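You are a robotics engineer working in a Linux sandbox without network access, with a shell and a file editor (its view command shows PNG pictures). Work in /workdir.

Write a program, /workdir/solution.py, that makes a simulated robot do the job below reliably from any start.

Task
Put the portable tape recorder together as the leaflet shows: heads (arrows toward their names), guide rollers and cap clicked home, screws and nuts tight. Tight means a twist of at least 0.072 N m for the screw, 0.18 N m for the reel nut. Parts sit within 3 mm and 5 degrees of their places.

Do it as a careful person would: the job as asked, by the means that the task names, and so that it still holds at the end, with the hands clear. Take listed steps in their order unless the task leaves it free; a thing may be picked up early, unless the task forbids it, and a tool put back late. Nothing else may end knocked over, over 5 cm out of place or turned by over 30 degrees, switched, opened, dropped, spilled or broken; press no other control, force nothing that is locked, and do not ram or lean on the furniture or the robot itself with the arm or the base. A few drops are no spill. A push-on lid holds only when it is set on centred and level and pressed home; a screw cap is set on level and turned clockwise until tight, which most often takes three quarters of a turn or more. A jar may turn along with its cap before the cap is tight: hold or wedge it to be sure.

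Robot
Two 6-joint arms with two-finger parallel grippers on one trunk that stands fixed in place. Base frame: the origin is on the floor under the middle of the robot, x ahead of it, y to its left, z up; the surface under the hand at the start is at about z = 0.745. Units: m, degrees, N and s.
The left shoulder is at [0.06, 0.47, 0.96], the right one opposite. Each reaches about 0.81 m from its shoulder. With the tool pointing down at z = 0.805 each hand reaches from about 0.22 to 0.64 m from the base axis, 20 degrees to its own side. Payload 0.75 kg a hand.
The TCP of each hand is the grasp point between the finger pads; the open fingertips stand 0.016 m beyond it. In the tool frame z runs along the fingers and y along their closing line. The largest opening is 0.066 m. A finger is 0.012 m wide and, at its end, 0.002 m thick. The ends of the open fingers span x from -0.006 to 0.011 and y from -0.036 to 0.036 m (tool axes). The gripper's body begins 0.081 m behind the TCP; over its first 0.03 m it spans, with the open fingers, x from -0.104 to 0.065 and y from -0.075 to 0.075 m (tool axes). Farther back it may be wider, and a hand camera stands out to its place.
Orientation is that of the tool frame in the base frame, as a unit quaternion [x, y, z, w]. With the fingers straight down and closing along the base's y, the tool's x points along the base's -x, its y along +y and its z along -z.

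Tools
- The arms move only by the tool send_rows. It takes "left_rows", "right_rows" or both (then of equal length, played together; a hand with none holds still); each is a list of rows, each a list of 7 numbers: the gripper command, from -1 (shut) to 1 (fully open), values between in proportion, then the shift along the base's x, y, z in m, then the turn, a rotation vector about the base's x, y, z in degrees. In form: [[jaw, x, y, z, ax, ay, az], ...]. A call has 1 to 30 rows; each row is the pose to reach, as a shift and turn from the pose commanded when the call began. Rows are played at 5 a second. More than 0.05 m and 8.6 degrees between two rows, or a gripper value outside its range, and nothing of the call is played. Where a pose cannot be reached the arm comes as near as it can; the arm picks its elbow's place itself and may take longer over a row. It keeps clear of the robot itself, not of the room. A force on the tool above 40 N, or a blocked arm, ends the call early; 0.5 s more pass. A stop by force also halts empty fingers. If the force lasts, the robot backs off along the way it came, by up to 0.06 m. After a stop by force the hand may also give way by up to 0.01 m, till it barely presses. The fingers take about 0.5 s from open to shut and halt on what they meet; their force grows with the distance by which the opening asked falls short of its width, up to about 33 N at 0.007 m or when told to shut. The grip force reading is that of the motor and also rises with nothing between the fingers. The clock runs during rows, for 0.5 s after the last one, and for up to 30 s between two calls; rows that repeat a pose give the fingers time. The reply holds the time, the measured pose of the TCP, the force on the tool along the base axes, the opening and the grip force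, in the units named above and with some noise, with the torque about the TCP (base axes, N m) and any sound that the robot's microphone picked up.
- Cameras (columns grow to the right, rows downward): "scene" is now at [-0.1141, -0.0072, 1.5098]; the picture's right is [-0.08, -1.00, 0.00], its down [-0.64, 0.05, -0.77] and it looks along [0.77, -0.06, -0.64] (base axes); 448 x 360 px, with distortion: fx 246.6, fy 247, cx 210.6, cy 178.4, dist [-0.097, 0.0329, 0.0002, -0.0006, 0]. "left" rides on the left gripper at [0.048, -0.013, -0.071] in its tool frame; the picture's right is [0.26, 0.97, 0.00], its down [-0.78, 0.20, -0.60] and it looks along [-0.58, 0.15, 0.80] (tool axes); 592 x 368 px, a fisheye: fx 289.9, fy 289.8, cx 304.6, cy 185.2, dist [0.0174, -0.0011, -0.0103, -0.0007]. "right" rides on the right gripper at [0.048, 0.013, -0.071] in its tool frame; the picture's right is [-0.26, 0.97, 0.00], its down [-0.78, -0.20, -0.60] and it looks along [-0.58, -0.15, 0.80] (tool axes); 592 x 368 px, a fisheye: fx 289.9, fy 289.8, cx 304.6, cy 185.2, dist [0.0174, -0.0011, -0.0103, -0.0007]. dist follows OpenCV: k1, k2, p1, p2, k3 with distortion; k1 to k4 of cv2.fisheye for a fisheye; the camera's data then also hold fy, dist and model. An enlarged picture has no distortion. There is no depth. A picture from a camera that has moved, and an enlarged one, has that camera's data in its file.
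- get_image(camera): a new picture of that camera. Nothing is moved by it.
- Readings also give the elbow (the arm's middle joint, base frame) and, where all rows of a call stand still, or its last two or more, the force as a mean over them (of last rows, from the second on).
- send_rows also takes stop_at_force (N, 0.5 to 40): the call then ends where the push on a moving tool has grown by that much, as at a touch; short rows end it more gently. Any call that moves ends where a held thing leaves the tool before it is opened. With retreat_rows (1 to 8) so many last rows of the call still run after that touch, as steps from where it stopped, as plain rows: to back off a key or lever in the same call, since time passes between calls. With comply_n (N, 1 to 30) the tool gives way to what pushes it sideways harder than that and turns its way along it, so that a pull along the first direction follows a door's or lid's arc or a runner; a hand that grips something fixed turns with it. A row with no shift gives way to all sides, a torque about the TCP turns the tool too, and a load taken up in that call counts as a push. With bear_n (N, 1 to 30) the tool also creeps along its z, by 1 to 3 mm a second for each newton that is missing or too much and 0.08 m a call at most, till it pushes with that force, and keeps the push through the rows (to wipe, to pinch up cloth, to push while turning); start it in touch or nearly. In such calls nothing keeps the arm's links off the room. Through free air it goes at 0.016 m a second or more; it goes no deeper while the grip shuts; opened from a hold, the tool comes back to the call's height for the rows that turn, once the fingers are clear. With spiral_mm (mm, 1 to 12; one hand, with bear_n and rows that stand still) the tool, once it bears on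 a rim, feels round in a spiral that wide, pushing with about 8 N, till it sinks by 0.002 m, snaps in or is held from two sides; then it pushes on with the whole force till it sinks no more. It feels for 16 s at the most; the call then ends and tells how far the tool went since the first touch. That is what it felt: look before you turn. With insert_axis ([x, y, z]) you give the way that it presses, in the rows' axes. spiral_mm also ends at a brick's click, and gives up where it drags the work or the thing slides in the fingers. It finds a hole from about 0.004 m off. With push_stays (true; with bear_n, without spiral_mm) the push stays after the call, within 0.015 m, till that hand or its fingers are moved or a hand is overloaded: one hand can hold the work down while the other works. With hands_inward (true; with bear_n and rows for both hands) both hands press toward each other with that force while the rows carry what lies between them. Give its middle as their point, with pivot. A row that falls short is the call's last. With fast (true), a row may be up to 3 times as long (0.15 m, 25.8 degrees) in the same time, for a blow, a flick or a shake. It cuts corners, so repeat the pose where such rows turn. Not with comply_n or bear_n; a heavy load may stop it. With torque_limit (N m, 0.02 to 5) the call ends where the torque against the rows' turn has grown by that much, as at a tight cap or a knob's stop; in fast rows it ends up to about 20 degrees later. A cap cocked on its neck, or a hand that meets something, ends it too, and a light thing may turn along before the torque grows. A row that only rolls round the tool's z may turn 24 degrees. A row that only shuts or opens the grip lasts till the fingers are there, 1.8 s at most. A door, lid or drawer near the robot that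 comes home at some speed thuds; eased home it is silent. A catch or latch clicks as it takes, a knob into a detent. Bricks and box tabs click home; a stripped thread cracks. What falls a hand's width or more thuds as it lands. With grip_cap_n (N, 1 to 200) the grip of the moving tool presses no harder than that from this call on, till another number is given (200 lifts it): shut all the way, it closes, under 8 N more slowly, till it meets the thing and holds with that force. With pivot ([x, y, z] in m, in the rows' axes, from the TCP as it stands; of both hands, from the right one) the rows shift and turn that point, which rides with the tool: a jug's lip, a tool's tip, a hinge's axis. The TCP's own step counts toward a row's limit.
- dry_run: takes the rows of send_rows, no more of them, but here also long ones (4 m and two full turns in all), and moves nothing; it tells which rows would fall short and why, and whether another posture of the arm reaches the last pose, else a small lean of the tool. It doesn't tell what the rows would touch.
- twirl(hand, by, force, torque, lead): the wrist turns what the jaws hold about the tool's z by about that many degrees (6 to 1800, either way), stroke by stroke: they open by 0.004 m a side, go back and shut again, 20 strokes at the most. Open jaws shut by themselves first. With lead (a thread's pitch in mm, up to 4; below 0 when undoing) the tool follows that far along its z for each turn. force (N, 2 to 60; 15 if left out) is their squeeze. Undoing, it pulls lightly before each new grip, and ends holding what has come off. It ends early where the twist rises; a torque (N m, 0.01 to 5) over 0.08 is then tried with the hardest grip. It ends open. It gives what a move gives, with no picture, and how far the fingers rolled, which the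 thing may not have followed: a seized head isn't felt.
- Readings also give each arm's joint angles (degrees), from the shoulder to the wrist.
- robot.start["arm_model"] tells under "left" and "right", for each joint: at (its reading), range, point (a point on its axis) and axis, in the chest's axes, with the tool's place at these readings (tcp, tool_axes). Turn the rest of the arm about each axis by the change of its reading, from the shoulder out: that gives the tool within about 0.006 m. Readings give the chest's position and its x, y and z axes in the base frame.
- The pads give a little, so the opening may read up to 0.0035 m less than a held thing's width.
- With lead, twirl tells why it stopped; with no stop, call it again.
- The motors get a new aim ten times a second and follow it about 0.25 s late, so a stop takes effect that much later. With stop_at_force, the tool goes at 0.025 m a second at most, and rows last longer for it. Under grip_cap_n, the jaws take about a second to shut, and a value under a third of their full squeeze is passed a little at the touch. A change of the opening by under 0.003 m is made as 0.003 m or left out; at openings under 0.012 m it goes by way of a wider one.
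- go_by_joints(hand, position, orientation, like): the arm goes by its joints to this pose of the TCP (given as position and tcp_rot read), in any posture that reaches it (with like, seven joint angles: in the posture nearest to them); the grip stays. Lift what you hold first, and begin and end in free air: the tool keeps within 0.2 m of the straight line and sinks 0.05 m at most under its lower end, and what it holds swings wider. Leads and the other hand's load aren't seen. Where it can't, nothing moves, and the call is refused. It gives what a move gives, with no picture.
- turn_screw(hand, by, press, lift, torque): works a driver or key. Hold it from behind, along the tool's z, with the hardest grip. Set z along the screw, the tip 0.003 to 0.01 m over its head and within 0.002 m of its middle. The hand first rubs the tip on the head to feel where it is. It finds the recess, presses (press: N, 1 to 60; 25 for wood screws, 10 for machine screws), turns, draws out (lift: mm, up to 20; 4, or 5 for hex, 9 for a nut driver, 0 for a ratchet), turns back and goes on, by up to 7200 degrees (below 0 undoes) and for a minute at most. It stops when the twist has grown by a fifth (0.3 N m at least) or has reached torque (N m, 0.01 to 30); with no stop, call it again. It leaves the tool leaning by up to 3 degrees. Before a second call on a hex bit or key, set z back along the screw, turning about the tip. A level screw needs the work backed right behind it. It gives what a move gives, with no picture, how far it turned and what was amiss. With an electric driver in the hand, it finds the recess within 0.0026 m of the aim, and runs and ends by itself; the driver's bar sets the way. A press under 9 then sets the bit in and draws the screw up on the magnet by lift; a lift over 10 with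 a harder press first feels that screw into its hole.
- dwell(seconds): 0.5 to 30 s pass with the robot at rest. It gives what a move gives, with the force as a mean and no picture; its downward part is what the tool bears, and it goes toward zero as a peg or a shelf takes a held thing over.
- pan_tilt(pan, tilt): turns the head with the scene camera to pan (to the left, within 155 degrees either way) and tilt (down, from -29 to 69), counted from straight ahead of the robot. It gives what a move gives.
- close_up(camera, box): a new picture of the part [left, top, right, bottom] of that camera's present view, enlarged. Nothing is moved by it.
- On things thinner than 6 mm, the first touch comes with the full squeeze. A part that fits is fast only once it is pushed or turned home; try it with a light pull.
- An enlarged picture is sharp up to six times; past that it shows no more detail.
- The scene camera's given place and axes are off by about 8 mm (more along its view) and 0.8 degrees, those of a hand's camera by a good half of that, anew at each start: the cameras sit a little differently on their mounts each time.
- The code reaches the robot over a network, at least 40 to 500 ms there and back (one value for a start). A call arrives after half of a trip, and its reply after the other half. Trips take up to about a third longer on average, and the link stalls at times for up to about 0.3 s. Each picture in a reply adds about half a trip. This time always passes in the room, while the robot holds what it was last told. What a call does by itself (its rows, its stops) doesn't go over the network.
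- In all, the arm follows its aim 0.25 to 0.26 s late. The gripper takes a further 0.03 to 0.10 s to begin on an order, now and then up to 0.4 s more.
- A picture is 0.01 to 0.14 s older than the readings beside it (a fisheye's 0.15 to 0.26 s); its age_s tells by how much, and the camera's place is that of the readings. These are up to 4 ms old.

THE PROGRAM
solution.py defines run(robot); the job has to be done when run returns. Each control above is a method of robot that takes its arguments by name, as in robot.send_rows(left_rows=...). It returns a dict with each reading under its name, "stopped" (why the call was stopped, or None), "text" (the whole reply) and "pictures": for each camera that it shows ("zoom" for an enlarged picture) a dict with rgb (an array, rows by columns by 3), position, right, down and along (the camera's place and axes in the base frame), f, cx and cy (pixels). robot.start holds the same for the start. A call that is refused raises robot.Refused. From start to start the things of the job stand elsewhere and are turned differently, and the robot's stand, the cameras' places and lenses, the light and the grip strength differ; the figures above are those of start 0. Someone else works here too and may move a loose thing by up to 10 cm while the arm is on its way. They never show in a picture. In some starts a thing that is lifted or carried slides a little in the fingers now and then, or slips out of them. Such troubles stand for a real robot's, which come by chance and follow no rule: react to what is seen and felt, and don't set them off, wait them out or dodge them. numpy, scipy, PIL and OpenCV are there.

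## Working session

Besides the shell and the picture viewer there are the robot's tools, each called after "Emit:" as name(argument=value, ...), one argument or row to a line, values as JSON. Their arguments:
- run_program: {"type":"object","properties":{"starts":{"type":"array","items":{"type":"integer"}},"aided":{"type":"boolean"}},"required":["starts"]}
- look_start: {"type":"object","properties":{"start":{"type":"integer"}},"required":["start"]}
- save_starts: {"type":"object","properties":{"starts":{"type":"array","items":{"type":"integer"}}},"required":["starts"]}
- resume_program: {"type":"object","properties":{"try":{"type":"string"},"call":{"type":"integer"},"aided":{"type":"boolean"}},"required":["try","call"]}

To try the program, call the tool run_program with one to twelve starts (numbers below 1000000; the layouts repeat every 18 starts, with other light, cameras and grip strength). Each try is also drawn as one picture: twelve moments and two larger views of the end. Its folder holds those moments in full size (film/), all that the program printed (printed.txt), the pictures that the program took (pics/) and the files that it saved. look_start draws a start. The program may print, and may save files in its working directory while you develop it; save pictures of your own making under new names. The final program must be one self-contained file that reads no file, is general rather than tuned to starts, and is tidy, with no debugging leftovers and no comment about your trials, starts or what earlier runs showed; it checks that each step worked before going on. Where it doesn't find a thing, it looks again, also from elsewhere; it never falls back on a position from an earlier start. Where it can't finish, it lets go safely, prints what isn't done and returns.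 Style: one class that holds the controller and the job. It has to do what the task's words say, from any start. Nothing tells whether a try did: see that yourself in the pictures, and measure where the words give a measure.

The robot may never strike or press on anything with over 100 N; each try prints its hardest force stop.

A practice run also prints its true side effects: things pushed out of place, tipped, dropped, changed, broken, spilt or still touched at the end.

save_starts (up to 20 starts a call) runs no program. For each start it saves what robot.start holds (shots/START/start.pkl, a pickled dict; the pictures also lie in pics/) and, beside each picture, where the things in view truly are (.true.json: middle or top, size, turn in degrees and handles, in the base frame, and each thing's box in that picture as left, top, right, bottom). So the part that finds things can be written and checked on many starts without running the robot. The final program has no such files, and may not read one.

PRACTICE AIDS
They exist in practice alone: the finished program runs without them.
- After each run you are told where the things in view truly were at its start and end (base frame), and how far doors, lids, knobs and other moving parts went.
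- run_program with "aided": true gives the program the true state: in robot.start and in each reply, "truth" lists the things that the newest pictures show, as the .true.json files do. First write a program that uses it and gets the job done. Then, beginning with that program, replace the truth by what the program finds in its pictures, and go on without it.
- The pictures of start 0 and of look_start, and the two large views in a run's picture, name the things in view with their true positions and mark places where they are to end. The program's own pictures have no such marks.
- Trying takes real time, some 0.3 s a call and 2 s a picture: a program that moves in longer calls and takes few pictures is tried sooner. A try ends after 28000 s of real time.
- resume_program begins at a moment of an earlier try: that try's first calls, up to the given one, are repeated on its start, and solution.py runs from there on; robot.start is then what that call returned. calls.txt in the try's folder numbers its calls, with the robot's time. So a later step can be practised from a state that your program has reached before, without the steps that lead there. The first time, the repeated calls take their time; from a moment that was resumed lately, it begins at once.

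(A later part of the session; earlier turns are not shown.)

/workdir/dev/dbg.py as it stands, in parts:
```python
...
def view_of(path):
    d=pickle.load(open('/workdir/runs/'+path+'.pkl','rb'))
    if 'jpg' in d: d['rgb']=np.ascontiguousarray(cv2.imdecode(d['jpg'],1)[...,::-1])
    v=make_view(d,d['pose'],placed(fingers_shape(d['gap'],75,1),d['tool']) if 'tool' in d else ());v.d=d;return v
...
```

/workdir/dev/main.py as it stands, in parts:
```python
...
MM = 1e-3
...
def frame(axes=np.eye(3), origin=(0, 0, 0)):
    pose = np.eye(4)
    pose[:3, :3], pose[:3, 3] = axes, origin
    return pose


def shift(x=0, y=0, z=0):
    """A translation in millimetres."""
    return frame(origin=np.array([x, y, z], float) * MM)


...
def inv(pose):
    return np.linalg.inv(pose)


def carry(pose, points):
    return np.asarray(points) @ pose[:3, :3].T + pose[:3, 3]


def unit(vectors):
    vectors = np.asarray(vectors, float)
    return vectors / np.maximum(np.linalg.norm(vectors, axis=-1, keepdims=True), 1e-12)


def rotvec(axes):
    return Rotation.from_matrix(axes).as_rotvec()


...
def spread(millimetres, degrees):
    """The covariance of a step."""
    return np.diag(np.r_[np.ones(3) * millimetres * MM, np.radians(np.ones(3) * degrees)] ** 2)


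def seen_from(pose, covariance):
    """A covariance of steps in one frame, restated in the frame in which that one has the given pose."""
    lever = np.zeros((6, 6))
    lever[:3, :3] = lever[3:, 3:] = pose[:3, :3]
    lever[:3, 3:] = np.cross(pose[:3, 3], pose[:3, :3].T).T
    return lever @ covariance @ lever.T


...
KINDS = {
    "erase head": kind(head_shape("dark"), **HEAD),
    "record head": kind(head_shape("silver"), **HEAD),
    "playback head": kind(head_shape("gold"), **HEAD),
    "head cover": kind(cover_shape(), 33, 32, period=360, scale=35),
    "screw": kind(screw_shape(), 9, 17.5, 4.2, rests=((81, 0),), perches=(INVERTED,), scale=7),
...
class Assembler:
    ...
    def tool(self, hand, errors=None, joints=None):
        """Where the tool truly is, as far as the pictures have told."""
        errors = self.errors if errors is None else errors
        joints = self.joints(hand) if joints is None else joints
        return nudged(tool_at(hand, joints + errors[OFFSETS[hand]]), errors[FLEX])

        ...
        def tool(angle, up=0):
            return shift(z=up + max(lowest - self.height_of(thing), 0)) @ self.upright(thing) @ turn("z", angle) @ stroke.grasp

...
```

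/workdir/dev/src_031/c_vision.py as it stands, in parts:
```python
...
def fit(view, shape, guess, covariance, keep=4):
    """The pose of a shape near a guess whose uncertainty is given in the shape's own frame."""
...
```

```bash
cd /workdir; cat dev/dbg.py; cat dev/src/a_geom.py; sed -n 1,190p dev/src/c_vision.py
```

```text
import sys,pickle,time,glob,json; sys.path.insert(0,'/workdir/dev')
from main import *
import main
np.set_printoptions(precision=2,suppress=True,linewidth=200)
def sheet(ims,cols,name='/workdir/dev/m.png',size=None):
    if size: ims=[cv2.resize(i,size,interpolation=cv2.INTER_AREA) for i in ims]
    h=max(i.shape[0] for i in ims);w=max(i.shape[1] for i in ims);M=np.zeros((h*((len(ims)+cols-1)//cols),w*cols,3),np.uint8)
    for k,i in enumerate(ims): M[h*(k//cols):,w*(k%cols):][:i.shape[0],:i.shape[1]]=i
    cv2.imwrite(name,M[...,::-1])
def draw(view,shape,pose,im=None,col=(255,0,0),r=12):
    im=(np.sqrt(view.rgb/255)*255).astype(np.uint8) if im is None else im
    p,_=outline(view,shape,pose,4,2000)
    for u in pixels(view,carry(pose,p)): cv2.circle(im,tuple(np.round(u*16).astype(int).tolist()),r,col,-1,cv2.LINE_AA,4)
    return im
def truth_of(s):
    th={}
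    for f in glob.glob(f'/workdir/shots/{s%18}/pics/*.true.json'):
        d=json.load(open(f));d=d if isinstance(d,list) else d.get('things',d)
        for t in d: th[(t['name'],tuple(t['centre']))]=t
    return list(th.values())
def view_of(path):
    d=pickle.load(open('/workdir/runs/'+path+'.pkl','rb'))
    if 'jpg' in d: d['rgb']=np.ascontiguousarray(cv2.imdecode(d['jpg'],1)[...,::-1])
    v=make_view(d,d['pose'],placed(fingers_shape(d['gap'],75,1),d['tool']) if 'tool' in d else ());v.d=d;return v
def mmdeg(s): return (np.array(s)*[1e3,1e3,1e3,57.3,57.3,57.3]).round(1)
"""Assembles the portable tape recorder with two arms, guided by models fitted to the cameras' pictures.

Poses are 4 x 4 matrices in metres. Shapes are written in millimetres, angles in degrees; joint angles are radians.
"""
import itertools
from collections import Counter
from contextlib import suppress
from types import SimpleNamespace

import cv2
import numpy as np
from scipy import fft
from scipy.optimize import lsq_linear
from scipy.spatial import ConvexHull
from scipy.spatial.transform import Rotation

MM = 1e-3
TABLE = 0.745
DECK, COVER = 69.5 * MM, 34 * MM
TRUNK_FRONT, TRUNK_TOP = 0.183, 0.865
SIDE_TABLE = ((24, 0.865), (120, 0.95))  # millimetres past the table's right edge, and the height to keep above there
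MAP_CORNER, MAP_SIZE = np.array([0.1, -0.75]), (850, 1500)
HANDS = ("left", "right")


# ---------------------------------------------------------------- poses

def frame(axes=np.eye(3), origin=(0, 0, 0)):
    pose = np.eye(4)
    pose[:3, :3], pose[:3, 3] = axes, origin
    return pose


def shift(x=0, y=0, z=0):
    """A translation in millimetres."""
    return frame(origin=np.array([x, y, z], float) * MM)


def turn(axis, degrees):
    """Rotations about "x", "y" or "z", one for each angle given."""
    angle = np.radians(degrees)
    i, j = {"x": (1, 2), "y": (2, 0), "z": (0, 1)}[axis]
    pose = np.broadcast_to(np.eye(4), np.shape(angle) + (4, 4)).copy()
    pose[..., i, i] = pose[..., j, j] = np.cos(angle)
    pose[..., j, i], pose[..., i, j] = np.sin(angle), -np.sin(angle)
    return pose


def inv(pose):
    return np.linalg.inv(pose)


def carry(pose, points):
    return np.asarray(points) @ pose[:3, :3].T + pose[:3, 3]


def unit(vectors):
    vectors = np.asarray(vectors, float)
    return vectors / np.maximum(np.linalg.norm(vectors, axis=-1, keepdims=True), 1e-12)


def rotvec(axes):
    return Rotation.from_matrix(axes).as_rotvec()


def nudged(pose, step):
    """The pose after a shift and a turn (six numbers) in its own frame."""
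    return pose @ frame(Rotation.from_rotvec(step[3:]).as_matrix(), step[:3])


def apart(pose, other):
    """The step that nudges one pose into the other."""
    between = inv(pose) @ other
    return np.r_[between[:3, 3], rotvec(between[:3, :3])]


def spread(millimetres, degrees):
    """The covariance of a step."""
    return np.diag(np.r_[np.ones(3) * millimetres * MM, np.radians(np.ones(3) * degrees)] ** 2)


def seen_from(pose, covariance):
    """A covariance of steps in one frame, restated in the frame in which that one has the given pose."""
    lever = np.zeros((6, 6))
    lever[:3, :3] = lever[3:, 3:] = pose[:3, :3]
    lever[:3, 3:] = np.cross(pose[:3, 3], pose[:3, :3].T).T
    return lever @ covariance @ lever.T


def yaw_of(pose):
    return np.degrees(np.arctan2(pose[..., 1, 0], pose[..., 0, 0]))


def tilt_of(pose):
    return np.degrees(np.arccos(np.clip(pose[..., 2, 2], -1, 1)))


def wrapped(degrees, period=360):
    return (degrees + period / 2) % period - period / 2


def righted(pose):
    """The pose with its z turned straight up the shortest way."""
    axis = unit(np.cross(pose[:3, 2], (0, 0, 1))) * np.radians(tilt_of(pose))
    return frame(Rotation.from_rotvec(axis).as_matrix() @ pose[:3, :3], pose[:3, 3])


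def swung(pose, centre, degrees):
    """The pose turned about the vertical through a point."""
    return frame(origin=centre) @ turn("z", degrees) @ frame(origin=-np.asarray(centre)) @ pose


def leaning(azimuth, tilt):
    """A tool that points down and leans toward the azimuth; with a positive tilt its camera is underneath."""
    return turn("z", azimuth) @ turn("y", 180 - np.asarray(tilt))


# ---------------------------------------------------------------- arms

SHOULDER = {"left": np.array([0.06, 0.47, 0.96]), "right": np.array([0.06, -0.47, 0.96])}
UPPER_ARM, FOREARM, WRIST = np.hypot(0.3, 0.06), 0.3, 0.1998
ELBOW_SET, SAFE_REACH = np.arctan2(0.06, 0.3), 0.601


def tool_at(hand, joints):
    """Forward kinematics: waist, shoulder, elbow, forearm roll, wrist pitch, wrist roll."""
    waist, shoulder, elbow, roll, pitch, spin = np.degrees(joints).T
    base = turn("z", waist)
    upper = base @ turn("y", shoulder + np.degrees(ELBOW_SET))
    fore = base @ turn("y", shoulder + elbow)
    tool = fore @ turn("z", roll) @ turn("y", pitch) @ turn("z", spin)
    links = UPPER_ARM * upper[..., :3, 2] + FOREARM * fore[..., :3, 2] + WRIST * tool[..., :3, 2]
    tool[..., :3, 3] = SHOULDER[hand] + links
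    return tool


def wrist_of(hand, tool):
    return tool[..., :3, 3] - WRIST * tool[..., :3, 2] - SHOULDER[hand]


def joints_for(hand, tool, reach=UPPER_ARM + FOREARM - 1e-5):
    """Inverse kinematics with the elbow up and the wrist no farther from the shoulder than `reach`."""
    wrist = wrist_of(hand, tool)
    far = np.linalg.norm(wrist, axis=-1).clip(0.05, reach)
    waist = np.arctan2(wrist[..., 1], wrist[..., 0])
    slope = np.arctan2(np.hypot(wrist[..., 0], wrist[..., 1]), wrist[..., 2])
    upper = slope - np.arccos((UPPER_ARM ** 2 + far ** 2 - FOREARM ** 2) / (2 * UPPER_ARM * far))
    fore = slope + np.arccos((FOREARM ** 2 + far ** 2 - UPPER_ARM ** 2) / (2 * FOREARM * far))
    rest = turn("y", -np.degrees(fore)) @ turn("z", -np.degrees(waist)) @ tool
    return np.stack([waist, upper - ELBOW_SET, fore - upper + ELBOW_SET, np.arctan2(rest[..., 1, 2], rest[..., 0, 2]),
                     np.arccos(rest[..., 2, 2].clip(-1, 1)), np.arctan2(rest[..., 2, 1], -rest[..., 2, 0])], -1)


def ramp(value, easy, limit):
    """A cost that grows from 0 at the easy value to 1 at the limit and is infinite past it."""
    share = np.maximum((value - easy) / (limit - easy), 0)
    return np.where(share > 1, np.inf, share ** 2)


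def strain(hand, tool, push=0):
    """How awkward tool poses are for an arm that is to push down (N) in them; infinite where it cannot take them."""
    wrist = wrist_of(hand, tool)
    _, shoulder, _, roll, pitch, spin = np.moveaxis(np.degrees(joints_for(hand, tool)), -1, 0)
    return (2 * ramp(np.linalg.norm(wrist, axis=-1), 0.55, 0.598) + ramp(np.hypot(wrist[..., 0], wrist[..., 1]), 0.28, 0.19)
            + ramp(wrist[..., 0], 0.1, 0.0) + ramp(abs(roll), 40, 150) + ramp(pitch, 40, 15) + ramp(pitch, 90, 106)
            + ramp(abs(spin) + 400 / (pitch + 1), 65, 171) / 2 + ramp(shoulder + push / 7, 65, 69))


# ---------------------------------------------------------------- fitting shapes to edges
# A view is a pinhole picture with the camera's pose, and with screens: shapes in the world that hide things from it.

def make_view(picture, pose, screens=()):
    return SimpleNamespace(rgb=picture["rgb"], f=picture["f"], centre=np.array([picture["cx"], picture["cy"]]),
                           size=np.array(picture["rgb"].shape[1::-1]), pose=pose, screens=list(screens), maps={})


def camera_pose(picture):
    u, _, v = np.linalg.svd(np.array([picture["right"], picture["down"], picture["along"]], float).T)
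    return frame(u @ v, picture["position"])


def project(view, points):
    """Pixels of points in the camera's frame."""
    return points[..., :2] / np.maximum(points[..., 2:], 1e-3) * view.f + view.centre


def pixels(view, points):
    """Pixels of points in the world."""
    return project(view, carry(inv(view.pose), points))


def ground(view, pixel, height):
    """Where the rays through pixels meet a level plane."""
    flat = (np.asarray(pixel, float) - view.centre) / view.f
    ray = np.concatenate([flat, np.ones_like(flat[..., :1])], -1) @ view.pose[:3, :3].T
    return view.pose[:3, 3] + ray * (height - view.pose[2, 3]) / np.minimum(ray[..., 2:], -1e-3)


def hidden(points, eye, shape):
    gone, rays = np.zeros(len(points), bool), points - eye
    length = np.linalg.norm(rays, axis=1)
    for body in lumps(shape):
        middle = body.points.mean(0)
        miss = (middle - eye) @ (middle - eye) - (rays @ (middle - eye) / length) ** 2
        near = np.flatnonzero(~gone & (miss < ((body.points - middle) ** 2).sum(1).max()))
        if len(near):
            rate = rays[near] @ body.planes[:, :3].T
            share = -(body.planes[:, 3] + 1.5e-4 + body.planes[:, :3] @ eye) / np.where(abs(rate) < 1e-12, 1e-12, rate)
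            gone[near] = np.where(rate < 0, share, 0).max(1) < np.where(rate >= 0, share, 1).min(1).clip(max=1)
    return gone


def outline(view, shape, pose, step=5, most=500):
    """Evenly spaced points on a shape's visible edges and their directions, in the shape's frame."""
    edges, local = np.vstack([each.edges for each in shape]), inv(view.pose) @ pose
    eye = inv(local)[:3, 3]
    first, second = (((eye - edges[:, :3]) * edges[:, i:i + 3]).sum(1) > 0 for i in (6, 9))
    edges = edges[np.where(edges[:, 12] > 0, first | second, first != second)]
    run = edges[:, 3:6] - edges[:, :3]
    cuts = np.ceil(np.linalg.norm(run, axis=1) / (4 * MM)).astype(int).clip(1)
    edge = np.repeat(np.arange(len(edges)), cuts)
    run = (run / cuts[:, None])[edge]
    start = edges[edge, :3] + run * (np.arange(len(edge)) - np.repeat(np.cumsum(cuts) - cuts, cuts))[:, None]
    ends = carry(local, start), carry(local, start + run)
    a, b = (project(view, end) for end in ends)
    shown = (np.minimum(ends[0][:, 2], ends[1][:, 2]) > 0.015) & (abs(a + b - view.size) < view.size + 40).all(1)
    length = np.linalg.norm(b - a, axis=1) * shown
    total = np.cumsum(length)
    if length.sum() < step:
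        return np.zeros((0, 3)), np.zeros((0, 3))
    step = max(step, total[-1] / most)
    marks = np.arange(step / 2, total[-1], step)
    at = np.searchsorted(total, marks)
    points = start[at] + run[at] * (1 - (total[at] - marks) / length[at])[:, None]
    seen = (abs(2 * project(view, carry(local, points)) - view.size) < view.size - 8).all(1)
    seen[seen] = ~hidden(points[seen], eye, shape)
    seen[seen] = ~hidden(carry(pose, points[seen]), view.pose[:3, 3], view.screens)
    return points[seen], unit(run[at][seen])


def tones(view):
    if "tones" not in view.maps:
        view.maps["tones"] = cv2.GaussianBlur(np.sqrt(view.rgb.astype(np.float32) + 6) * 12, (0, 0), 0.8)
    return view.maps["tones"]


def across(view, local, points, directions):
    """The pixels of edge points and the edges' normals in the picture."""
    spots = project(view, carry(local, points))
    along = unit(project(view, carry(local, points + 1e-4 * directions)) - spots)
    return spots, np.c_[-along[:, 1], along[:, 0]]


def slopes(view, local, points, normals):
    """How far (px) each point moves along its normal for a step of the shape."""
    seen = carry(local, points)
    gain = np.c_[normals, -(normals * seen[:, :2]).sum(1) / seen[:, 2]] * (view.f / seen[:, 2:]) @ local[:3, :3]
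    return np.c_[gain, np.cross(points, gain)]


def probe(view, spots, normals, reach):
    """The strongest edges along each normal: their offsets (px) and strengths (0 to 1)."""
    steps, along, profiles = np.arange(-reach - 2, reach + 3, dtype=np.float32), normals[:, ::-1] * (1, -1), []
    for aside in (-2, 0, 2):
        grid = ((spots + aside * along)[:, None] + steps[:, None] * normals[:, None]).astype(np.float32)
        profiles.append(cv2.remap(tones(view), grid, None, cv2.INTER_LINEAR, borderMode=cv2.BORDER_REPLICATE))
    mean = sum(profiles) / 3
    rise = np.sqrt(((mean[:, 2:] - mean[:, :-2]) ** 2).mean(2)) / 2
    skew = np.sqrt(((profiles[2] - profiles[0])[:, 2:-2] ** 2).mean(2)) / 4
    before, here, after = rise[:, :-2], rise[:, 1:-1], rise[:, 2:]
    offsets = steps[2:-2] + (0.5 * (before - after) / np.minimum(before - 2 * here + after, -1e-6)).clip(-1, 1)
    strength = np.maximum(here - 1.5 * skew - 0.4, 0) * ((here > before) & (here >= after))
    best = np.argsort(-strength, 1)[:, :6]
    return np.take_along_axis(offsets, best, 1), np.take_along_axis(strength / (strength + 2), best, 1)


def rivals(spots, normals):
    """For each edge point, the nearest point of a parallel edge on either side: its index, its offset (px) along the
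    normal, and whether its own normal runs the same way (1) or not (-1)."""
    along, alike = normals[:, ::-1] * (1, -1), normals @ normals.T
    ahead, aside = (axis @ spots.T - (axis * spots).sum(1)[:, None] for axis in (normals, along))
    abreast = (abs(aside) < 2.1) & (abs(alike) > 0.9) & ~np.eye(len(spots), dtype=bool)
    gaps = np.stack([np.where(abreast & (side * ahead > 0), ahead, side * 1e3) for side in (-1, 1)])
    index = abs(gaps).argmin(2)
    return index, np.take_along_axis(gaps, index[..., None], 2)[..., 0], np.sign(alike[np.arange(len(spots)), index])


def refine(view, shape, pose, prior, trust, reaches):
    """Pulls a shape's edges onto the picture's, each of which counts only for the nearest of them. The score is the share
    that the picture bears out; either edge of a bevel will do for both."""
    for reach in reaches:
        points, directions = outline(view, shape, pose, 4)
        if len(points) < 8:
            return SimpleNamespace(pose=pose, score=0.0, information=np.zeros((6, 6)), points=0)
        local = inv(view.pose) @ pose
        spots, normals = across(view, local, points, directions)
        offsets, strength = probe(view, spots, normals, reach)
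        gain, step, home = slopes(view, local, points, normals), np.zeros(6), apart(pose, prior)
        rows, (rival, gap, sense) = np.arange(len(points)), rivals(spots, normals)

        def claims():
            moves = gain @ step
            miss = offsets - moves[:, None]
            return miss, strength * (abs(miss) <= abs(offsets - (gap + sense * moves[rival])[..., None])).all(0)

        for blur in np.geomspace(reach * 0.6, max(reach * 0.15, 0.8), 7):
            miss, own = claims()
            likely = own * np.exp(-0.5 * (miss / blur) ** 2)
            best = likely.argmax(1)
            weight = likely[rows, best] / (likely[rows, best] + 0.15) / max(blur, 1.5) ** 2 / 2
            information = gain.T @ (gain * weight[:, None])
            step = step + np.linalg.solve(information + trust, gain.T @ (weight * miss[rows, best]) + trust @ (home - step))
        pose = nudged(pose, step)
    miss, own = claims()
    support = (np.minimum(own / 0.4, 1) * np.exp(-0.5 * (miss / 1.3) ** 2)).max(1)
    bevel = (np.linalg.norm(np.cross(points[rival] - points, directions), axis=2) < 1.5 * MM) & (abs(gap) < 9)
    score = np.maximum(support, (support[rival] * bevel).max(0)).mean()
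    return SimpleNamespace(pose=pose, score=score, information=information, points=len(points))


def edge_distances(view):
    """For eight directions, each half-size pixel's distance (px) from the nearest edge of that direction."""
    if "distances" not in view.maps:
        small = cv2.resize(tones(view), None, fx=0.5, fy=0.5, interpolation=cv2.INTER_AREA)
        gx, gy = cv2.Sobel(small, cv2.CV_32F, 1, 0), cv2.Sobel(small, cv2.CV_32F, 0, 1)
        channel = (gx * gx + gy * gy).argmax(2)[..., None]
        gx, gy = (np.take_along_axis(g, channel, 2)[..., 0] for g in (gx, gy))
        edges = cv2.Canny((gx * 4).astype(np.int16), (gy * 4).astype(np.int16), 45, 90, L2gradient=True) > 0
        sector = np.arctan2(gy, gx) * 8 / np.pi
        view.maps["distances"] = 2 * np.stack([
            cv2.distanceTransform(np.uint8(~edges | (abs(wrapped(sector - k, 8)) > 0.9)), cv2.DIST_L2, 3).clip(max=999)
            for k in range(8)])
    return view.maps["distances"]


def seek(view, shape, pose, covariance, keep):
    """A few likely poses around a guess, by a random search that matches the directions of edges."""
    points, directions = outline(view, shape, pose, 4, 160)
    if len(points) < 8:
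        return []
    local, distances, chance = inv(view.pose) @ pose, edge_distances(view), np.random.default_rng(0)
    spots, normals = across(view, local, points, directions)
    sector = np.round(np.arctan2(normals[:, 1], normals[:, 0]) * 8 / np.pi).astype(int) % 8
    root = np.linalg.cholesky(covariance + 1e-14 * np.eye(6))
    gain = np.vstack([slopes(view, local, points, np.tile(axis, (len(points), 1))) @ root for axis in np.eye(2)])
    sway, modes = np.linalg.eigh(gain.T @ gain / len(points))
    root, sway = root @ modes, np.sqrt(np.maximum(sway, 1e-9))

    def misfit(draws, cap):
        steps = draws @ root.T
        axes = local[:3, :3] @ Rotation.from_rotvec(steps[:, 3:]).as_matrix()
        moved = points.astype(np.float32) @ axes.transpose(0, 2, 1).astype(np.float32)
        cell = ((project(view, moved + carry(local, steps[:, None, :3])) + 0.5) / 2).astype(np.int32)
        inside = cell.clip(0, (distances.shape[2] - 1, distances.shape[1] - 1))
        miss = np.minimum(distances[sector, inside[..., 1], inside[..., 0]] / cap, 1)
        return np.where((cell == inside).all(2), miss, 0.8).mean(1) + 0.004 * (draws ** 2).sum(1)
```

```bash
cd /workdir; sed -n 279,358p dev/src/e_robot.py; cat dev/src/d_plan.py
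```

```text
    def grip(self, hand, gap):
        self.send(hand, [], gap)

    # ---- looking with a hand's camera

    def look(self, hand, box=(140, 0, 470, 330)):
        """A view from a resting hand. What the arm's flex was elsewhere is forgotten as it moves on."""
        self.send(hand, [self.arms[hand].aim])
        picture = self.robot.close_up(camera=hand, box=list(box))["pictures"]["zoom"]
        step, self.looked_from = apart(self.looked_from, self.tool(hand)), self.tool(hand)
        kept = np.exp(-np.linalg.norm(step[:3]) / 0.12 - np.linalg.norm(step[3:]) / 0.7)
        self.errors[FLEX] *= kept
        self.doubt[FLEX] *= kept
        self.doubt[:, FLEX] *= kept
        self.doubt[FLEX, FLEX] += (1 - kept ** 2) * FLEX_SPREAD
        self.doubt[PLACE, PLACE] += spread((0.1, 0.1, 0), (0, 0, 0.02))
        view = make_view(picture, np.eye(4))
        view.hand = hand
        return self.restated(view)

    def paint(self, view, camera, height=TABLE, names=()):
        """Sorts a view's colours, taking the table or a ledge for the ground of the things named."""
        mat = mat_tint(view)
        if mat is not None:
            self.mats[camera] = mat
        add_paints(view, self.mats[camera], self.ledge_mask(view, height) if height > TABLE else None, "screw" in names)

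    def ledge_mask(self, view, height, margin=0):
        """The pixels in which a ledge is not hidden by the fingers or by what is fixed to the recorder."""
        fixed = view.screens + self.scenery(*(thing for thing in self.things if not thing.seat))
        higher = [body for body in fixed if body.points[:, 2].max() > height + 3 * MM]
        return silhouette(view, self.ledges().get(height, [])) & ~silhouette(view, higher, margin)

    def restated(self, view, *without):
        """The view with the camera's pose as now believed, and with all that can hide things from it but those given."""
        tool = self.tool(view.hand)
        view.pose = tool @ self.mount(view.hand)
        view.screens = placed(fingers_shape(self.gap(view.hand), 75, 1), tool)
        for thing in self.things:
            if not any(thing is other for other in without):
                if thing is self.held:
                    view.screens += placed(lumps(thing.kind.shape), tool @ thing.pose)
                elif thing.seat:
                    view.screens += placed(lumps(thing.kind.shape), self.pose_of(thing))
        return view

    def observe(self, view, shape, predict, least):
        """Corrects the errors' estimate by where a shape, predicted from them in the camera's frame, shows in a view.
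        Where it shows poorly, the estimate may be worse than thought, or the recorder may have been pushed."""
        guess, pushed, best = predict(self.errors), np.zeros((36, 36)), None
        gain = np.array([apart(guess, predict(self.errors + step)) for step in 1e-5 * np.eye(36)]).T / 1e-5
        pushed[PLACE, PLACE] = spread((8, 8, 0), (0, 0, 2.5))
        for doubt, needed in ((self.doubt, 0), (2 * self.doubt, 0), (self.doubt + pushed, 0.7)):
            covariance = gain @ doubt @ gain.T + spread(0.15, 0.08)
            wide = best or np.trace(covariance[3:, 3:]) > np.radians(0.75) ** 2
            found = fit(view, shape, view.pose @ guess, covariance, 8 if wide else 0)
            if not best or found.score > max(best[0].score + 0.1, needed):
                best = found, doubt, covariance
            if best[0].score > 0.68:
                break
        found, doubt, covariance = best
        if found.score < least:
            return False
        spreads = doubt @ gain.T
        self.errors = self.errors + spreads @ np.linalg.solve(covariance, apart(view.pose @ guess, found.pose))
        self.doubt = doubt - spreads @ np.linalg.solve(np.eye(6) + found.information @ covariance, found.information) @ spreads.T
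        return True

    def sight_recorder(self, view, least=0.4):
        hand, joints, (things, shape) = view.hand, self.joints(view.hand), self.landmarks()
        return self.observe(self.restated(view, *things), shape, lambda errors: inv(
            self.tool(hand, errors, joints) @ self.mount(hand, errors)) @ self.recorder(errors), least)

    def sight_fingers(self, view):
        """The black fingers show best in a picture whose bright parts are flattened."""
        dark = make_view(dict(rgb=np.minimum(view.rgb, np.uint8(np.percentile(view.rgb, 60) * 0.6)), f=view.f,
                              cx=view.centre[0], cy=view.centre[1]), view.pose)
        return self.observe(dark, fingers_shape(self.gap(view.hand)), lambda errors: inv(self.mount(view.hand, errors)), 0.8)

    def hover(self, hand, point, side=0, lean=-30, backs=(110, 150, 190)):


# ---------------------------------------------------------------- choosing grasps
# A relief is a map of the heights of everything on the table, in cells of a millimetre.

LEANS, TURNS = np.arange(-140, 141, 5), np.arange(-240, 241, 10)
PAD_MIDDLE, PAD_HALF, FINGERTIP = 2.9, 5, 16
CLICK = 32  # N
PARKING_SPOTS = [(0.42, 0), (0.33, 0), (0.36, 0.14), (0.36, -0.14), (0.42, 0.3), (0.42, -0.3)]


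def cells(points):
    return ((points[..., :2] - MAP_CORNER) / MM).astype(np.int32).clip(0, np.array(MAP_SIZE) - 1)


def heights_at(relief, points):
    cell = cells(points)
    return relief[cell[..., 0], cell[..., 1]]


def reliefs_of(floor, shape):
    """The relief with its things grown by 1, 4 and 12 mm."""
    relief = floor.copy()
    for body in sorted(lumps(shape), key=lambda body: body.points[:, 2].max()):
        cv2.fillConvexPoly(relief, cv2.convexHull(cells(body.points)[:, ::-1].copy()), float(body.points[:, 2].max()))
    return [cv2.dilate(relief, cv2.getStructuringElement(cv2.MORPH_ELLIPSE, (2 * grown + 1,) * 2)) for grown in (1, 4, 12)]


def headroom(relief, poses, points):
    """For each pose, how far (mm) the lowest of some points that ride with it stays above a relief."""
    lowest = []
    for some in np.array_split(np.float32(poses), len(poses) // 1000 + 1):
        spots = np.float32(points) @ some[:, :3, :3].transpose(0, 2, 1) + some[:, None, :3, 3]
        lowest.append((spots[..., 2] - heights_at(relief, spots)).min(1))
    return np.concatenate(lowest) / MM


def tools_for(holds, leans, room, bite=9):
    """Tool poses that take holds with the middle of the pads, or nearer their lower corner where room (mm) is short,
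    and no farther than `bite` from the fingertips."""
    tools = holds @ leaning(0, leans)
    sine, cosine = tools[..., 2, 0], np.maximum(-tools[..., 2, 2], 0.3)
    inset = np.minimum(PAD_HALF, 0.5 * room / np.maximum(abs(sine), 1e-3))
    x, z = PAD_MIDDLE - np.sign(sine) * (PAD_HALF - inset), FINGERTIP - np.minimum((room - inset * abs(sine)) / cosine, bite)
    tools[..., :3, 3] -= (x[..., None] * tools[..., :3, 0] + z[..., None] * tools[..., :3, 2]) * MM
    return tools


def rise_for(tools, relief, gap):
    """How far (mm) tool poses must be raised for the fingertips to clear a relief."""
    return np.maximum(-headroom(relief, tools, hand_points(gap)[0]), 0)


def tool_costs(hand, tools, reliefs, gap, give=1, push=0):
    """How bad tool poses are for an arm, if they may be raised by `give` mm over what stands around; infinite if unfit."""
    flat = tools.reshape(-1, 4, 4)
    costs = ramp(180 - tilt_of(flat), 5, 61) + np.where(abs(flat[:, 2, 1]) < 0.25, 0, np.inf)
    able = np.isfinite(costs)
    costs[able] += strain(hand, flat[able], push)
    able = np.isfinite(costs)
    flat, body = flat[able], hand_points(gap)[1]
    needed, wished = (rise_for(flat, relief, gap) for relief in reliefs[:2])
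    spare = [headroom(relief, flat, body) + wished.clip(max=give) for relief in reliefs]
    costs[able] += (np.where((needed > give) | (spare[0] < 1), np.inf, 0.15 * needed) + 0.1 * wished.clip(max=8)
                    + ((15 - spare[1]).clip(0, 25) / 12) ** 2 + 0.5 * (spare[2] < 3))
    return costs.reshape(tools.shape[:-2])


def copies(part, pose):
    """The poses that are the same as one, for a part that is symmetric about its axis."""
    return pose @ turn("z", np.arange(0, 360, part.period if abs(pose[2, 2]) > 0.9 else 360))


def nearest_copy(part, pose, other):
    alike = copies(part, pose)
    return alike[np.einsum("kij,ij->k", alike[:, :3, :3], other[:3, :3]).argmax()]


def grasp_costs(part, poses, reliefs, give=1, push=0):
    """Costs by pose, hand, hold and lean."""
    tools = tools_for((poses[:, None] @ part.holds)[:, :, None], LEANS, part.room, part.bite)
    return np.stack([tool_costs(hand, tools, reliefs, part.width + 9, give, push) for hand in HANDS], 1)


def seat_costs(seat, recorder, reliefs):
    """The poses in which a part may go onto its seat, in the recorder's frame, and their costs by grasp."""
    part, yaws = KINDS[seat.name], np.arange(0, 360, 10 if seat.name != "head cover" else 360)
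    goals = seat.pose @ turn("z", yaws)
    costs = grasp_costs(part, recorder @ shift(z=seat.rest * (seat.task == "screw")) @ goals, reliefs,
                        push=CLICK * (seat.task == "click"))
    if seat.task == "screw":
        costs = np.max([np.roll(costs, back, 0) for back in range(6)], 0)
    elif seat.task == "click" and part.period == 360:
        askew = abs(wrapped(yaws))[:, None, None, None]
        costs += np.where(askew <= 10, 0.15 * askew, 14 + askew / 100) + 1.5 * (LEANS > 0)
    return goals, costs


def within_reach(recorder, floor):
    """Whether the hands can serve all seats of a recorder that stands so with some ease."""
    shape = placed(RECORDER.shape, recorder)
    for each in SEATS:
        if seat_costs(each, recorder, reliefs_of(floor, shape))[1].min() > 3.5:
            return False
        shape += placed(KINDS[each.name].shape, recorder @ each.pose)
    return True


def pin_grasps(recorder, reliefs):
    """The best pair of pins to tow the recorder by: a grasp for each hand, in the recorder's frame."""
    options = []
    for x, y, height in PIN_PAIRS:
        total, grasps = 0, {}
        for hand, side in zip(HANDS, np.sign(recorder[1, 0]) * np.array([1, -1])):
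            holds = shift(side * x, y, height) @ turn("z", np.arange(0, 360, 10))
            tools = tools_for(holds[:, None], LEANS, height - 4, 14).reshape(-1, 4, 4)
            costs = tool_costs(hand, recorder @ tools, reliefs, 24)
            grasps[hand], total = tools[costs.argmin()], total + costs.min()
        options.append(SimpleNamespace(cost=total, grasps=grasps))
    return min(options, key=lambda option: option.cost)


def footprint(part):
    """Points all through a part."""
    points = []
    for body in lumps(part.shape):
        points += [np.linspace(body.points.mean(0), corner, 2 + int(part.radius / 0.008)) for corner in body.points]
    return np.unique((np.vstack(points) / 0.004).round() * 0.004, axis=0)


def parking_poses(part, relief, bare, toppled=False):
    """Ways to put a part down on the bare table or on the deck: for each of some spots and rests, one for each turn.
    A round part that has toppled may be put down on its side."""
    rests = part.rests + [each for each in part.perches if toppled and part.period < 90 and abs(each[2, 2]) < 0.1]
    grid = np.stack(np.mgrid[0.25:0.66:0.008, -0.44:0.44:0.008], -1).reshape(-1, 2)
    yaws, points, groups = np.arange(0, 360, 15), footprint(part), []
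    for height, anchors in ((TABLE, PARKING_SPOTS), (TABLE + DECK, PARKING_SPOTS[:1])):
        even = abs(relief - height) < MM
        space = np.minimum(cv2.distanceTransform(np.uint8(even), cv2.DIST_L2, 3) - 10,
                           cv2.distanceTransform(np.uint8(bare | (height > TABLE)), cv2.DIST_L2, 3) - 12)
        spots = grid[heights_at(space, grid) > 0]
        for rest in rests if len(spots) else ():
            turns = turn("z", yaws * (part.period == 360 or rest[2, 2] < 0.9)) @ rest
            outlines = [cv2.convexHull(np.float32(carry(each, points)[:, :2]))[:, 0] for each in turns]
            clear = np.array([heights_at(space, spots[:, None] + np.vstack(np.linspace(each, np.roll(each, 1, 0), 8))).min(1)
                              for each in outlines])
            for anchor in anchors:
                merit = np.where(clear > 0, np.minimum(clear, 20) * MM, -1) - 0.2 * np.linalg.norm(spots - anchor, axis=1)
                poses = turn("z", yaws) @ rest
                poses[:, :3, 3] += np.c_[spots[merit.argmax(1)], np.full(len(yaws), height)]
                groups.append(poses[merit.max(1) > -0.04])
    return [each for each in groups if len(each)]


def first_leg(part, pose, goals, goal_costs, reliefs, bare=None, barred=()):
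    """The first move on the cheapest way from a resting pose to one of the goals, if need be over bare spots on the table."""
    starts = copies(part, pose)
    give = min(np.ptp(carry(pose, corners_of(part.shape))[:, 2]) / MM / 2 - 1, 9)
    if part.period < 90 and abs(pose[2, 2]) < 0.9:
        give = min(give, part.room - 3)
    start_costs = grasp_costs(part, starts, reliefs, give)
    for leg in barred:
        start_costs[:, HANDS.index(leg.hand), :, abs(LEANS - leg.lean) < 8] += 1.5
    ends, end_costs = goals, goal_costs
    if bare is not None and (start_costs.min(0) + goal_costs.min(0)).min() > 3:
        groups = parking_poses(part, reliefs[0], bare, pose[2, 2] < 0.9)
        spots = np.concatenate(groups or [np.zeros((0, 4, 4))])
        costs = grasp_costs(part, spots, reliefs) + 2.0 * (spots[:, 2, 3] > TABLE + DECK / 2)[:, None, None, None]
        leaving = np.concatenate([np.broadcast_to(block.min(0), block.shape) if part.period < 90 and abs(each[0, 2, 2]) > 0.9
                                  else block for each, block in zip(groups, np.split(costs, np.cumsum([len(g) for g in groups])))]
                                 or [costs])
        ends = np.concatenate([goals, spots])
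        for _ in range(3):
            onward = (leaving + end_costs.min(0)).min((1, 2, 3)) + 2.5
            end_costs = np.concatenate([goal_costs, costs + onward[:, None, None, None]])
    totals = start_costs.min(0) + end_costs.min(0)
    hand, hold, lean = np.unravel_index(totals.argmin(), totals.shape)
    start, end = (each[:, hand, hold, lean].argmin() for each in (start_costs, end_costs))
    rise = rise_for(tools_for(starts[start] @ part.holds[hold], LEANS[[lean]], part.room, part.bite), reliefs[1], part.width + 9)[0]
    return SimpleNamespace(cost=totals.min(), rise=min(rise, give), hand=HANDS[hand], hold=part.holds[hold], lean=LEANS[lean],
                           start=starts[start], end=ends[end], last=end < len(goals))


def best_stroke(part, pose, reliefs, penalty, anywhere):
    """The hand, grasp and turn (degrees) that turn a fitted part best, with a penalty for each of the TURNS."""
    costs = grasp_costs(part, pose @ turn("z", np.arange(0, 360, 10)), reliefs, push=CLICK * (not anywhere))
    back, forth = (np.maximum.accumulate([np.roll(costs, -way * step, 0) for step in range(25)]) for way in (-1, 1))
    totals = np.concatenate([back[:0:-1], forth])[:, :36 if anywhere else 1] + penalty[:, None, None, None, None]
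    by, start, hand, hold, lean = np.unravel_index(totals.argmin(), totals.shape)
    return SimpleNamespace(cost=totals.min(), hand=HANDS[hand], by=TURNS[by],
                           grasp=tools_for(turn("z", 10 * start) @ part.holds[hold], LEANS[lean], part.room, part.bite))
```

```bash
cd /workdir; cat > dev/t_depth.py <<'E'
from dbg import *
part=KINDS['screw']
for f in sorted(glob.glob('/workdir/runs/031*/log.txt')):
    run=f.split('/')[3];L=[l for l in open(f) if '##' not in l];on=False
    for i,l in enumerate(L):
        if '=====' in l: on='screw' in l and 'insert' in l
        if on and 'TAKE' in l: last='last True' in l;lean=l.split()[5];k=0
        if on and ' look ' in l and 'held' in L[i+1] and last:
            k+=1
            if k>2: continue
            v=view_of(run+'/'+l.split()[-1]);d=v.d;pose=[t[1] for t in d['things'] if t[3]][0];tool=d['tool']
            if k==1: p0=pose
            eye=(inv(tool)@v.pose)[:3,3];mid=carry(p0,(0,0,.012));ray=unit(mid-eye);out=[]
            first=fit(v,part.shape,tool@p0,seen_from(inv(p0)@shift(z=12),spread((1.5,.4,1.5),(2,4,2))),4).pose;base=inv(tool)@first
            res=[]
            for dep in np.arange(-3,6.1,1.5):
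                g=frame(origin=ray*dep*MM)@base
                r=fit(v,part.shape,tool@g,seen_from(inv(g)@frame(origin=carry(g,(0,0,.012))),spread((3,1,3),(2,4,2))),0);P=inv(tool)@r.pose
                res.append((r.score,(carry(P,(0,0,.0175))*1e3)[2],np.degrees(rotvec(P[:3,:3]@p0[:3,:3].T))[1]))
            print(run[-3:],l.split()[0],lean.rjust(3),k,'prior %.1f'%(carry(p0,(0,0,.0175))[2]*1e3),'|',' '.join('%.2f@%.1f/%+.0f'%r for r in res))
E
timeout 550 python3 dev/t_depth.py; sed -n 190,225p dev/src/c_vision.py; grep -n "^def fit" -A22 dev/main.py
```

```text
180 571  40 1 prior 12.4 | 0.62@12.4/+2 0.61@12.8/+2 0.63@13.9/+3 0.68@14.6/+4 0.65@16.8/+5 0.66@18.0/+5 0.63@18.7/+5
180 576  40 2 prior 12.4 | 0.65@11.5/+0 0.63@12.4/+0 0.69@12.9/+1 0.74@15.8/+5 0.70@16.4/+5 0.74@17.3/+6 0.75@17.8/+6
180 749  40 1 prior 13.5 | 0.81@14.3/+8 0.83@15.5/+7 0.88@15.8/+8 0.85@16.8/+8 0.77@17.0/+8 0.85@17.8/+8 0.83@17.9/+8
180 753  40 2 prior 13.5 | 0.74@15.5/+7 0.81@15.9/+8 0.84@16.4/+8 0.82@16.9/+8 0.80@17.2/+8 0.81@17.6/+8 0.84@19.3/+7
181 597  40 1 prior 12.0 | 0.63@14.2/+1 0.65@15.0/+2 0.63@15.7/+1 0.65@16.2/+2 0.64@16.8/+2 0.65@17.8/+2 0.66@18.1/+3
181 600  40 2 prior 12.0 | 0.61@13.7/+1 0.61@14.1/+1 0.64@14.8/+2 0.68@15.5/+1 0.65@16.5/+2 0.56@19.5/+2 0.56@18.5/+3
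181 685  40 1 prior 12.6 | 0.74@14.8/+4 0.76@14.9/+4 0.74@15.4/+4 0.75@15.8/+5 0.76@16.3/+5 0.75@18.5/+7 0.72@19.0/+3
181 694  40 2 prior 12.6 | 0.74@14.9/+5 0.76@15.6/+5 0.80@15.6/+4 0.79@16.0/+5 0.80@16.8/+6 0.81@17.8/+6 0.75@18.1/+6
182 536  40 1 prior 13.5 | 0.69@13.2/+4 0.69@13.8/+5 0.74@14.8/+4 0.66@15.4/+4 0.74@16.3/+5 0.70@17.1/+4 0.75@17.4/+5
182 539  40 2 prior 13.5 | 0.80@13.2/+4 0.82@13.7/+4 0.85@14.4/+5 0.84@14.8/+5 0.74@15.4/+5 0.80@16.1/+6 0.77@17.1/+6
182 620 -45 1 prior 12.9 | 0.58@13.3/-1 0.61@15.1/-1 0.71@16.0/-1 0.78@16.8/-2 0.76@17.1/-1 0.76@18.0/-2 0.81@19.5/-2
182 623 -45 2 prior 12.9 | 0.61@13.0/-0 0.69@14.4/-0 0.71@15.1/-0 0.73@17.0/-0 0.85@17.6/-0 0.77@18.2/-0 0.83@19.1/-1
184 1257  45 1 prior 12.7 | 0.78@14.8/-7 0.74@15.0/-7 0.81@15.7/-7 0.79@16.4/-7 0.84@17.4/-7 0.80@17.8/-7 0.80@18.5/-6
184 1262  45 2 prior 12.7 | 0.73@14.3/+2 0.74@15.1/+2 0.75@15.7/+3 0.80@18.4/+6 0.77@18.8/+6 0.85@19.2/+7 0.80@19.9/+7
184 1336  50 1 prior 13.7 | 0.69@12.6/+3 0.66@13.6/+4 0.64@14.4/+5 0.66@16.5/+4 0.67@17.2/+4 0.72@18.6/+5 0.71@18.7/+5
184 1340  50 2 prior 13.7 | 0.68@13.8/+5 0.68@14.0/+5 0.68@14.8/+6 0.73@15.4/+6 0.69@16.3/+6 0.70@18.1/+5 0.73@19.4/+6
187 572 -60 1 prior 12.6 | 0.68@12.5/+1 0.75@15.2/-0 0.81@15.8/-0 0.84@16.8/-1 0.77@17.2/-0 0.90@18.1/-1 0.86@19.6/-1
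187 574 -60 2 prior 12.6 | 0.68@11.6/-3 0.71@12.6/-3 0.79@14.2/-4 0.72@14.8/-2 0.82@16.9/-2 0.85@17.9/-1 0.88@18.7/-1
187 637  50 1 prior 13.2 | 0.55@11.9/-1 0.59@12.8/-0 0.58@13.3/-0 0.63@13.8/-0 0.56@14.3/+0 0.60@17.5/+4 0.61@18.2/-1
187 639  50 2 prior 13.2 | 0.59@14.0/+3 0.59@14.4/+3 0.66@16.3/+3 0.59@16.8/+3 0.68@17.6/+4 0.58@17.7/+4 0.68@18.3/+4
189 591  40 1 prior 12.9 | 0.64@11.5/+2 0.69@13.9/+3 0.74@15.7/+6 0.79@15.9/+5 0.77@17.1/+7 0.80@17.7/+7 0.83@18.3/+7
189 594  40 2 prior 12.9 | 0.67@12.9/+3 0.71@13.3/+3 0.79@13.9/+3 0.73@14.6/+3 0.73@15.1/+4 0.77@18.3/+8 0.72@18.5/+8
189 663 -55 1 prior 14.9 | 0.67@15.1/+0 0.74@15.7/-1 0.78@16.6/-1 0.77@17.0/-1 0.74@18.2/-0 0.75@19.1/-1 0.76@19.8/-1
189 666 -55 2 prior 14.9 | 0.70@15.0/-1 0.81@15.9/-1 0.83@16.7/-1 0.78@17.2/-1 0.82@18.4/-1 0.83@19.4/-1 0.85@20.3/-1
190 837  40 1 prior 13.5 | 0.75@13.8/+1 0.83@15.1/-0 0.81@15.7/+0 0.81@16.3/+0 0.73@16.6/+1 0.78@17.3/+1 0.79@18.0/+1
190 850  40 2 prior 13.5 | 0.80@14.4/+0 0.81@15.0/+0 0.85@15.7/+1 0.89@16.2/+1 0.83@16.7/+1 0.80@17.4/+1 0.82@18.0/+2
190 917 -60 1 prior 13.2 | 0.75@12.2/+0 0.68@13.0/-0 0.82@13.8/-0 0.87@14.6/-0 0.89@15.5/-0 0.81@16.1/-1 0.88@17.5/-1
190 921 -60 2 prior 13.2 | 0.70@11.7/-6 0.61@12.8/-6 0.73@14.1/-5 0.65@15.6/-2 0.70@16.4/-2 0.73@17.6/-4 0.72@19.0/-2
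192 629  40 1 prior 13.3 | 0.75@14.6/+4 0.76@16.4/+5 0.77@16.8/+6 0.80@17.2/+6 0.83@18.3/+6 0.84@18.7/+7 0.77@19.7/+7
192 633  40 2 prior 13.3 | 0.73@16.2/+6 0.74@16.2/+5 0.76@16.7/+6 0.74@17.2/+6 0.77@18.1/+7 0.79@18.8/+7 0.78@20.0/+7
192 761 -40 1 prior 12.8 | 0.51@10.0/+1 0.55@11.1/+1 0.57@13.5/+2 0.64@14.7/+1 0.69@16.4/+1 0.69@16.8/-1 0.73@18.0/+1
192 764 -40 2 prior 12.8 | 0.71@11.3/+0 0.68@12.4/+0 0.66@13.5/-1 0.74@14.7/-1 0.76@16.2/-1 0.77@17.4/-1 0.83@17.8/-1
194 751  45 1 prior 13.1 | 0.67@12.8/+1 0.72@14.3/+2 0.72@15.6/+3 0.73@16.9/+5 0.84@17.3/+4 0.79@18.5/+2 0.74@18.8/+5
194 755  45 2 prior 13.1 | 0.65@12.6/+1 0.77@13.3/+2 0.65@13.6/+2 0.75@14.7/+3 0.63@15.9/+2 0.61@17.1/+2 0.74@19.2/-1
194 978  40 1 prior 13.1 | 0.65@13.8/+4 0.60@14.7/+3 0.66@15.7/+3 0.66@16.5/+4 0.65@17.2/+4 0.69@18.9/+3 0.64@20.0/+3
194 986  40 2 prior 13.1 | 0.72@14.5/+3 0.79@15.1/+3 0.75@15.7/+4 0.82@16.3/+4 0.77@16.8/+5 0.82@17.6/+5 0.71@18.9/+4
196 650 -60 1 prior 12.5 | 0.67@12.0/-2 0.73@13.0/-2 0.72@14.6/-2 0.80@15.6/-1 0.80@17.1/-2 0.77@18.0/-1 0.75@19.3/-1
196 654 -60 2 prior 12.5 | 0.65@11.8/-2 0.72@13.5/-2 0.75@14.7/-2 0.81@15.8/-1 0.74@16.9/-1 0.77@17.9/-1 0.74@19.0/-1
196 764 -50 1 prior 13.3 | 0.86@13.5/-1 0.82@14.0/-1 0.92@14.8/-1 0.90@15.6/-1 0.89@17.1/-1 0.92@17.7/-1 0.93@18.7/-0
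196 769 -50 2 prior 13.3 | 0.77@12.9/-3 0.76@13.8/-2 0.81@14.7/-1 0.81@15.5/-1 0.85@16.8/-1 0.91@17.6/-1 0.92@18.6/-1
197 618  40 1 prior 12.6 | 0.63@10.8/+1 0.52@11.6/+1 0.61@13.1/+3 0.67@13.9/+3 0.58@16.5/+4 0.64@16.8/+1 0.65@18.2/+4
197 626  40 2 prior 12.6 | 0.61@13.1/-1 0.62@13.9/+0 0.61@14.5/+1 0.69@15.8/+4 0.68@16.3/+3 0.70@17.0/+3 0.63@18.6/+2
197 766  40 1 prior 12.6 | 0.71@13.9/-2 0.70@14.6/-2 0.71@15.2/-2 0.74@16.2/-1 0.76@16.7/-1 0.74@17.9/-2 0.74@19.0/+2
197 772  40 2 prior 12.6 | 0.69@13.9/+2 0.73@14.6/+2 0.74@15.2/+3 0.75@16.3/+4 0.75@16.9/+4 0.76@17.8/+5 0.72@18.2/+3
        return np.where((cell == inside).all(2), miss, 0.8).mean(1) + 0.004 * (draws ** 2).sum(1)

    cap = np.clip(sway.max() / 2, 3, max(0.3 * np.sqrt(spots.var(0).sum()), 4))
    draws = chance.standard_normal((1000 * keep, 6)) * np.where(sway > 0.7 * cap, 1.3, 0.4)
    for count in (24, 10, keep):
        best = []
        for draw in draws[np.argsort(misfit(draws, cap))[:400]]:
            if len(best) < count and all(np.linalg.norm((draw - other) * sway) > 0.7 * cap for other in best):
                best.append(draw)
        jog = chance.standard_normal((60 * len(best), 6)) * np.minimum(0.3 * cap / sway, 0.7)
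        jog[::60] = 0
        draws, cap = np.repeat(best, 60, 0) + jog, max(0.6 * cap, 3)
    return [nudged(pose, root @ draw) for draw in best]


def fit(view, shape, guess, covariance, keep=4):
    """The pose of a shape near a guess whose uncertainty is given in the shape's own frame."""
    trust = np.linalg.inv(covariance + 1e-12 * np.eye(6))
    starts = [guess] + (seek(view, shape, guess, covariance, keep) if keep else [])
    trials = [refine(view, shape, start, guess, trust, (9, 4)) for start in starts]
    steps = [apart(guess, trial.pose) for trial in trials]
    best = np.argmax([trial.score - 0.004 * step @ trust @ step for trial, step in zip(trials, steps)])
    return refine(view, shape, trials[best].pose, guess, trust, (4, 3))


# ---------------------------------------------------------------- finding things by their colours

def sigmoid(x):
    return 0.5 + 0.5 * np.tanh(x / 2)


def opened(mask, size):
    """A mask without its parts that are narrower than so many pixels."""
    return cv2.morphologyEx(np.uint8(mask), cv2.MORPH_OPEN, np.ones((size, size), np.uint8)) > 0


646:def fit(view, shape, guess, covariance, keep=4):
647-    """The pose of a shape near a guess whose uncertainty is given in the shape's own frame."""
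648-    trust = np.linalg.inv(covariance + 1e-12 * np.eye(6))
649-    starts = [guess] + (seek(view, shape, guess, covariance, keep) if keep else [])
650-    trials = [refine(view, shape, start, guess, trust, (9, 4)) for start in starts]
651-    steps = [apart(guess, trial.pose) for trial in trials]
652-    best = np.argmax([trial.score - 0.004 * step @ trust @ step for trial, step in zip(trials, steps)])
653-    return refine(view, shape, trials[best].pose, guess, trust, (4, 3))
654-
655-
656-# ---------------------------------------------------------------- finding things by their colours
657-
658-def sigmoid(x):
659-    return 0.5 + 0.5 * np.tanh(x / 2)
660-
661-
662-def opened(mask, size):
663-    """A mask without its parts that are narrower than so many pixels."""
664-    return cv2.morphologyEx(np.uint8(mask), cv2.MORPH_OPEN, np.ones((size, size), np.uint8)) > 0
665-
666-
667-def tints(view):
668-    """Each pixel's lightness, redness and blueness, on a log scale."""
```

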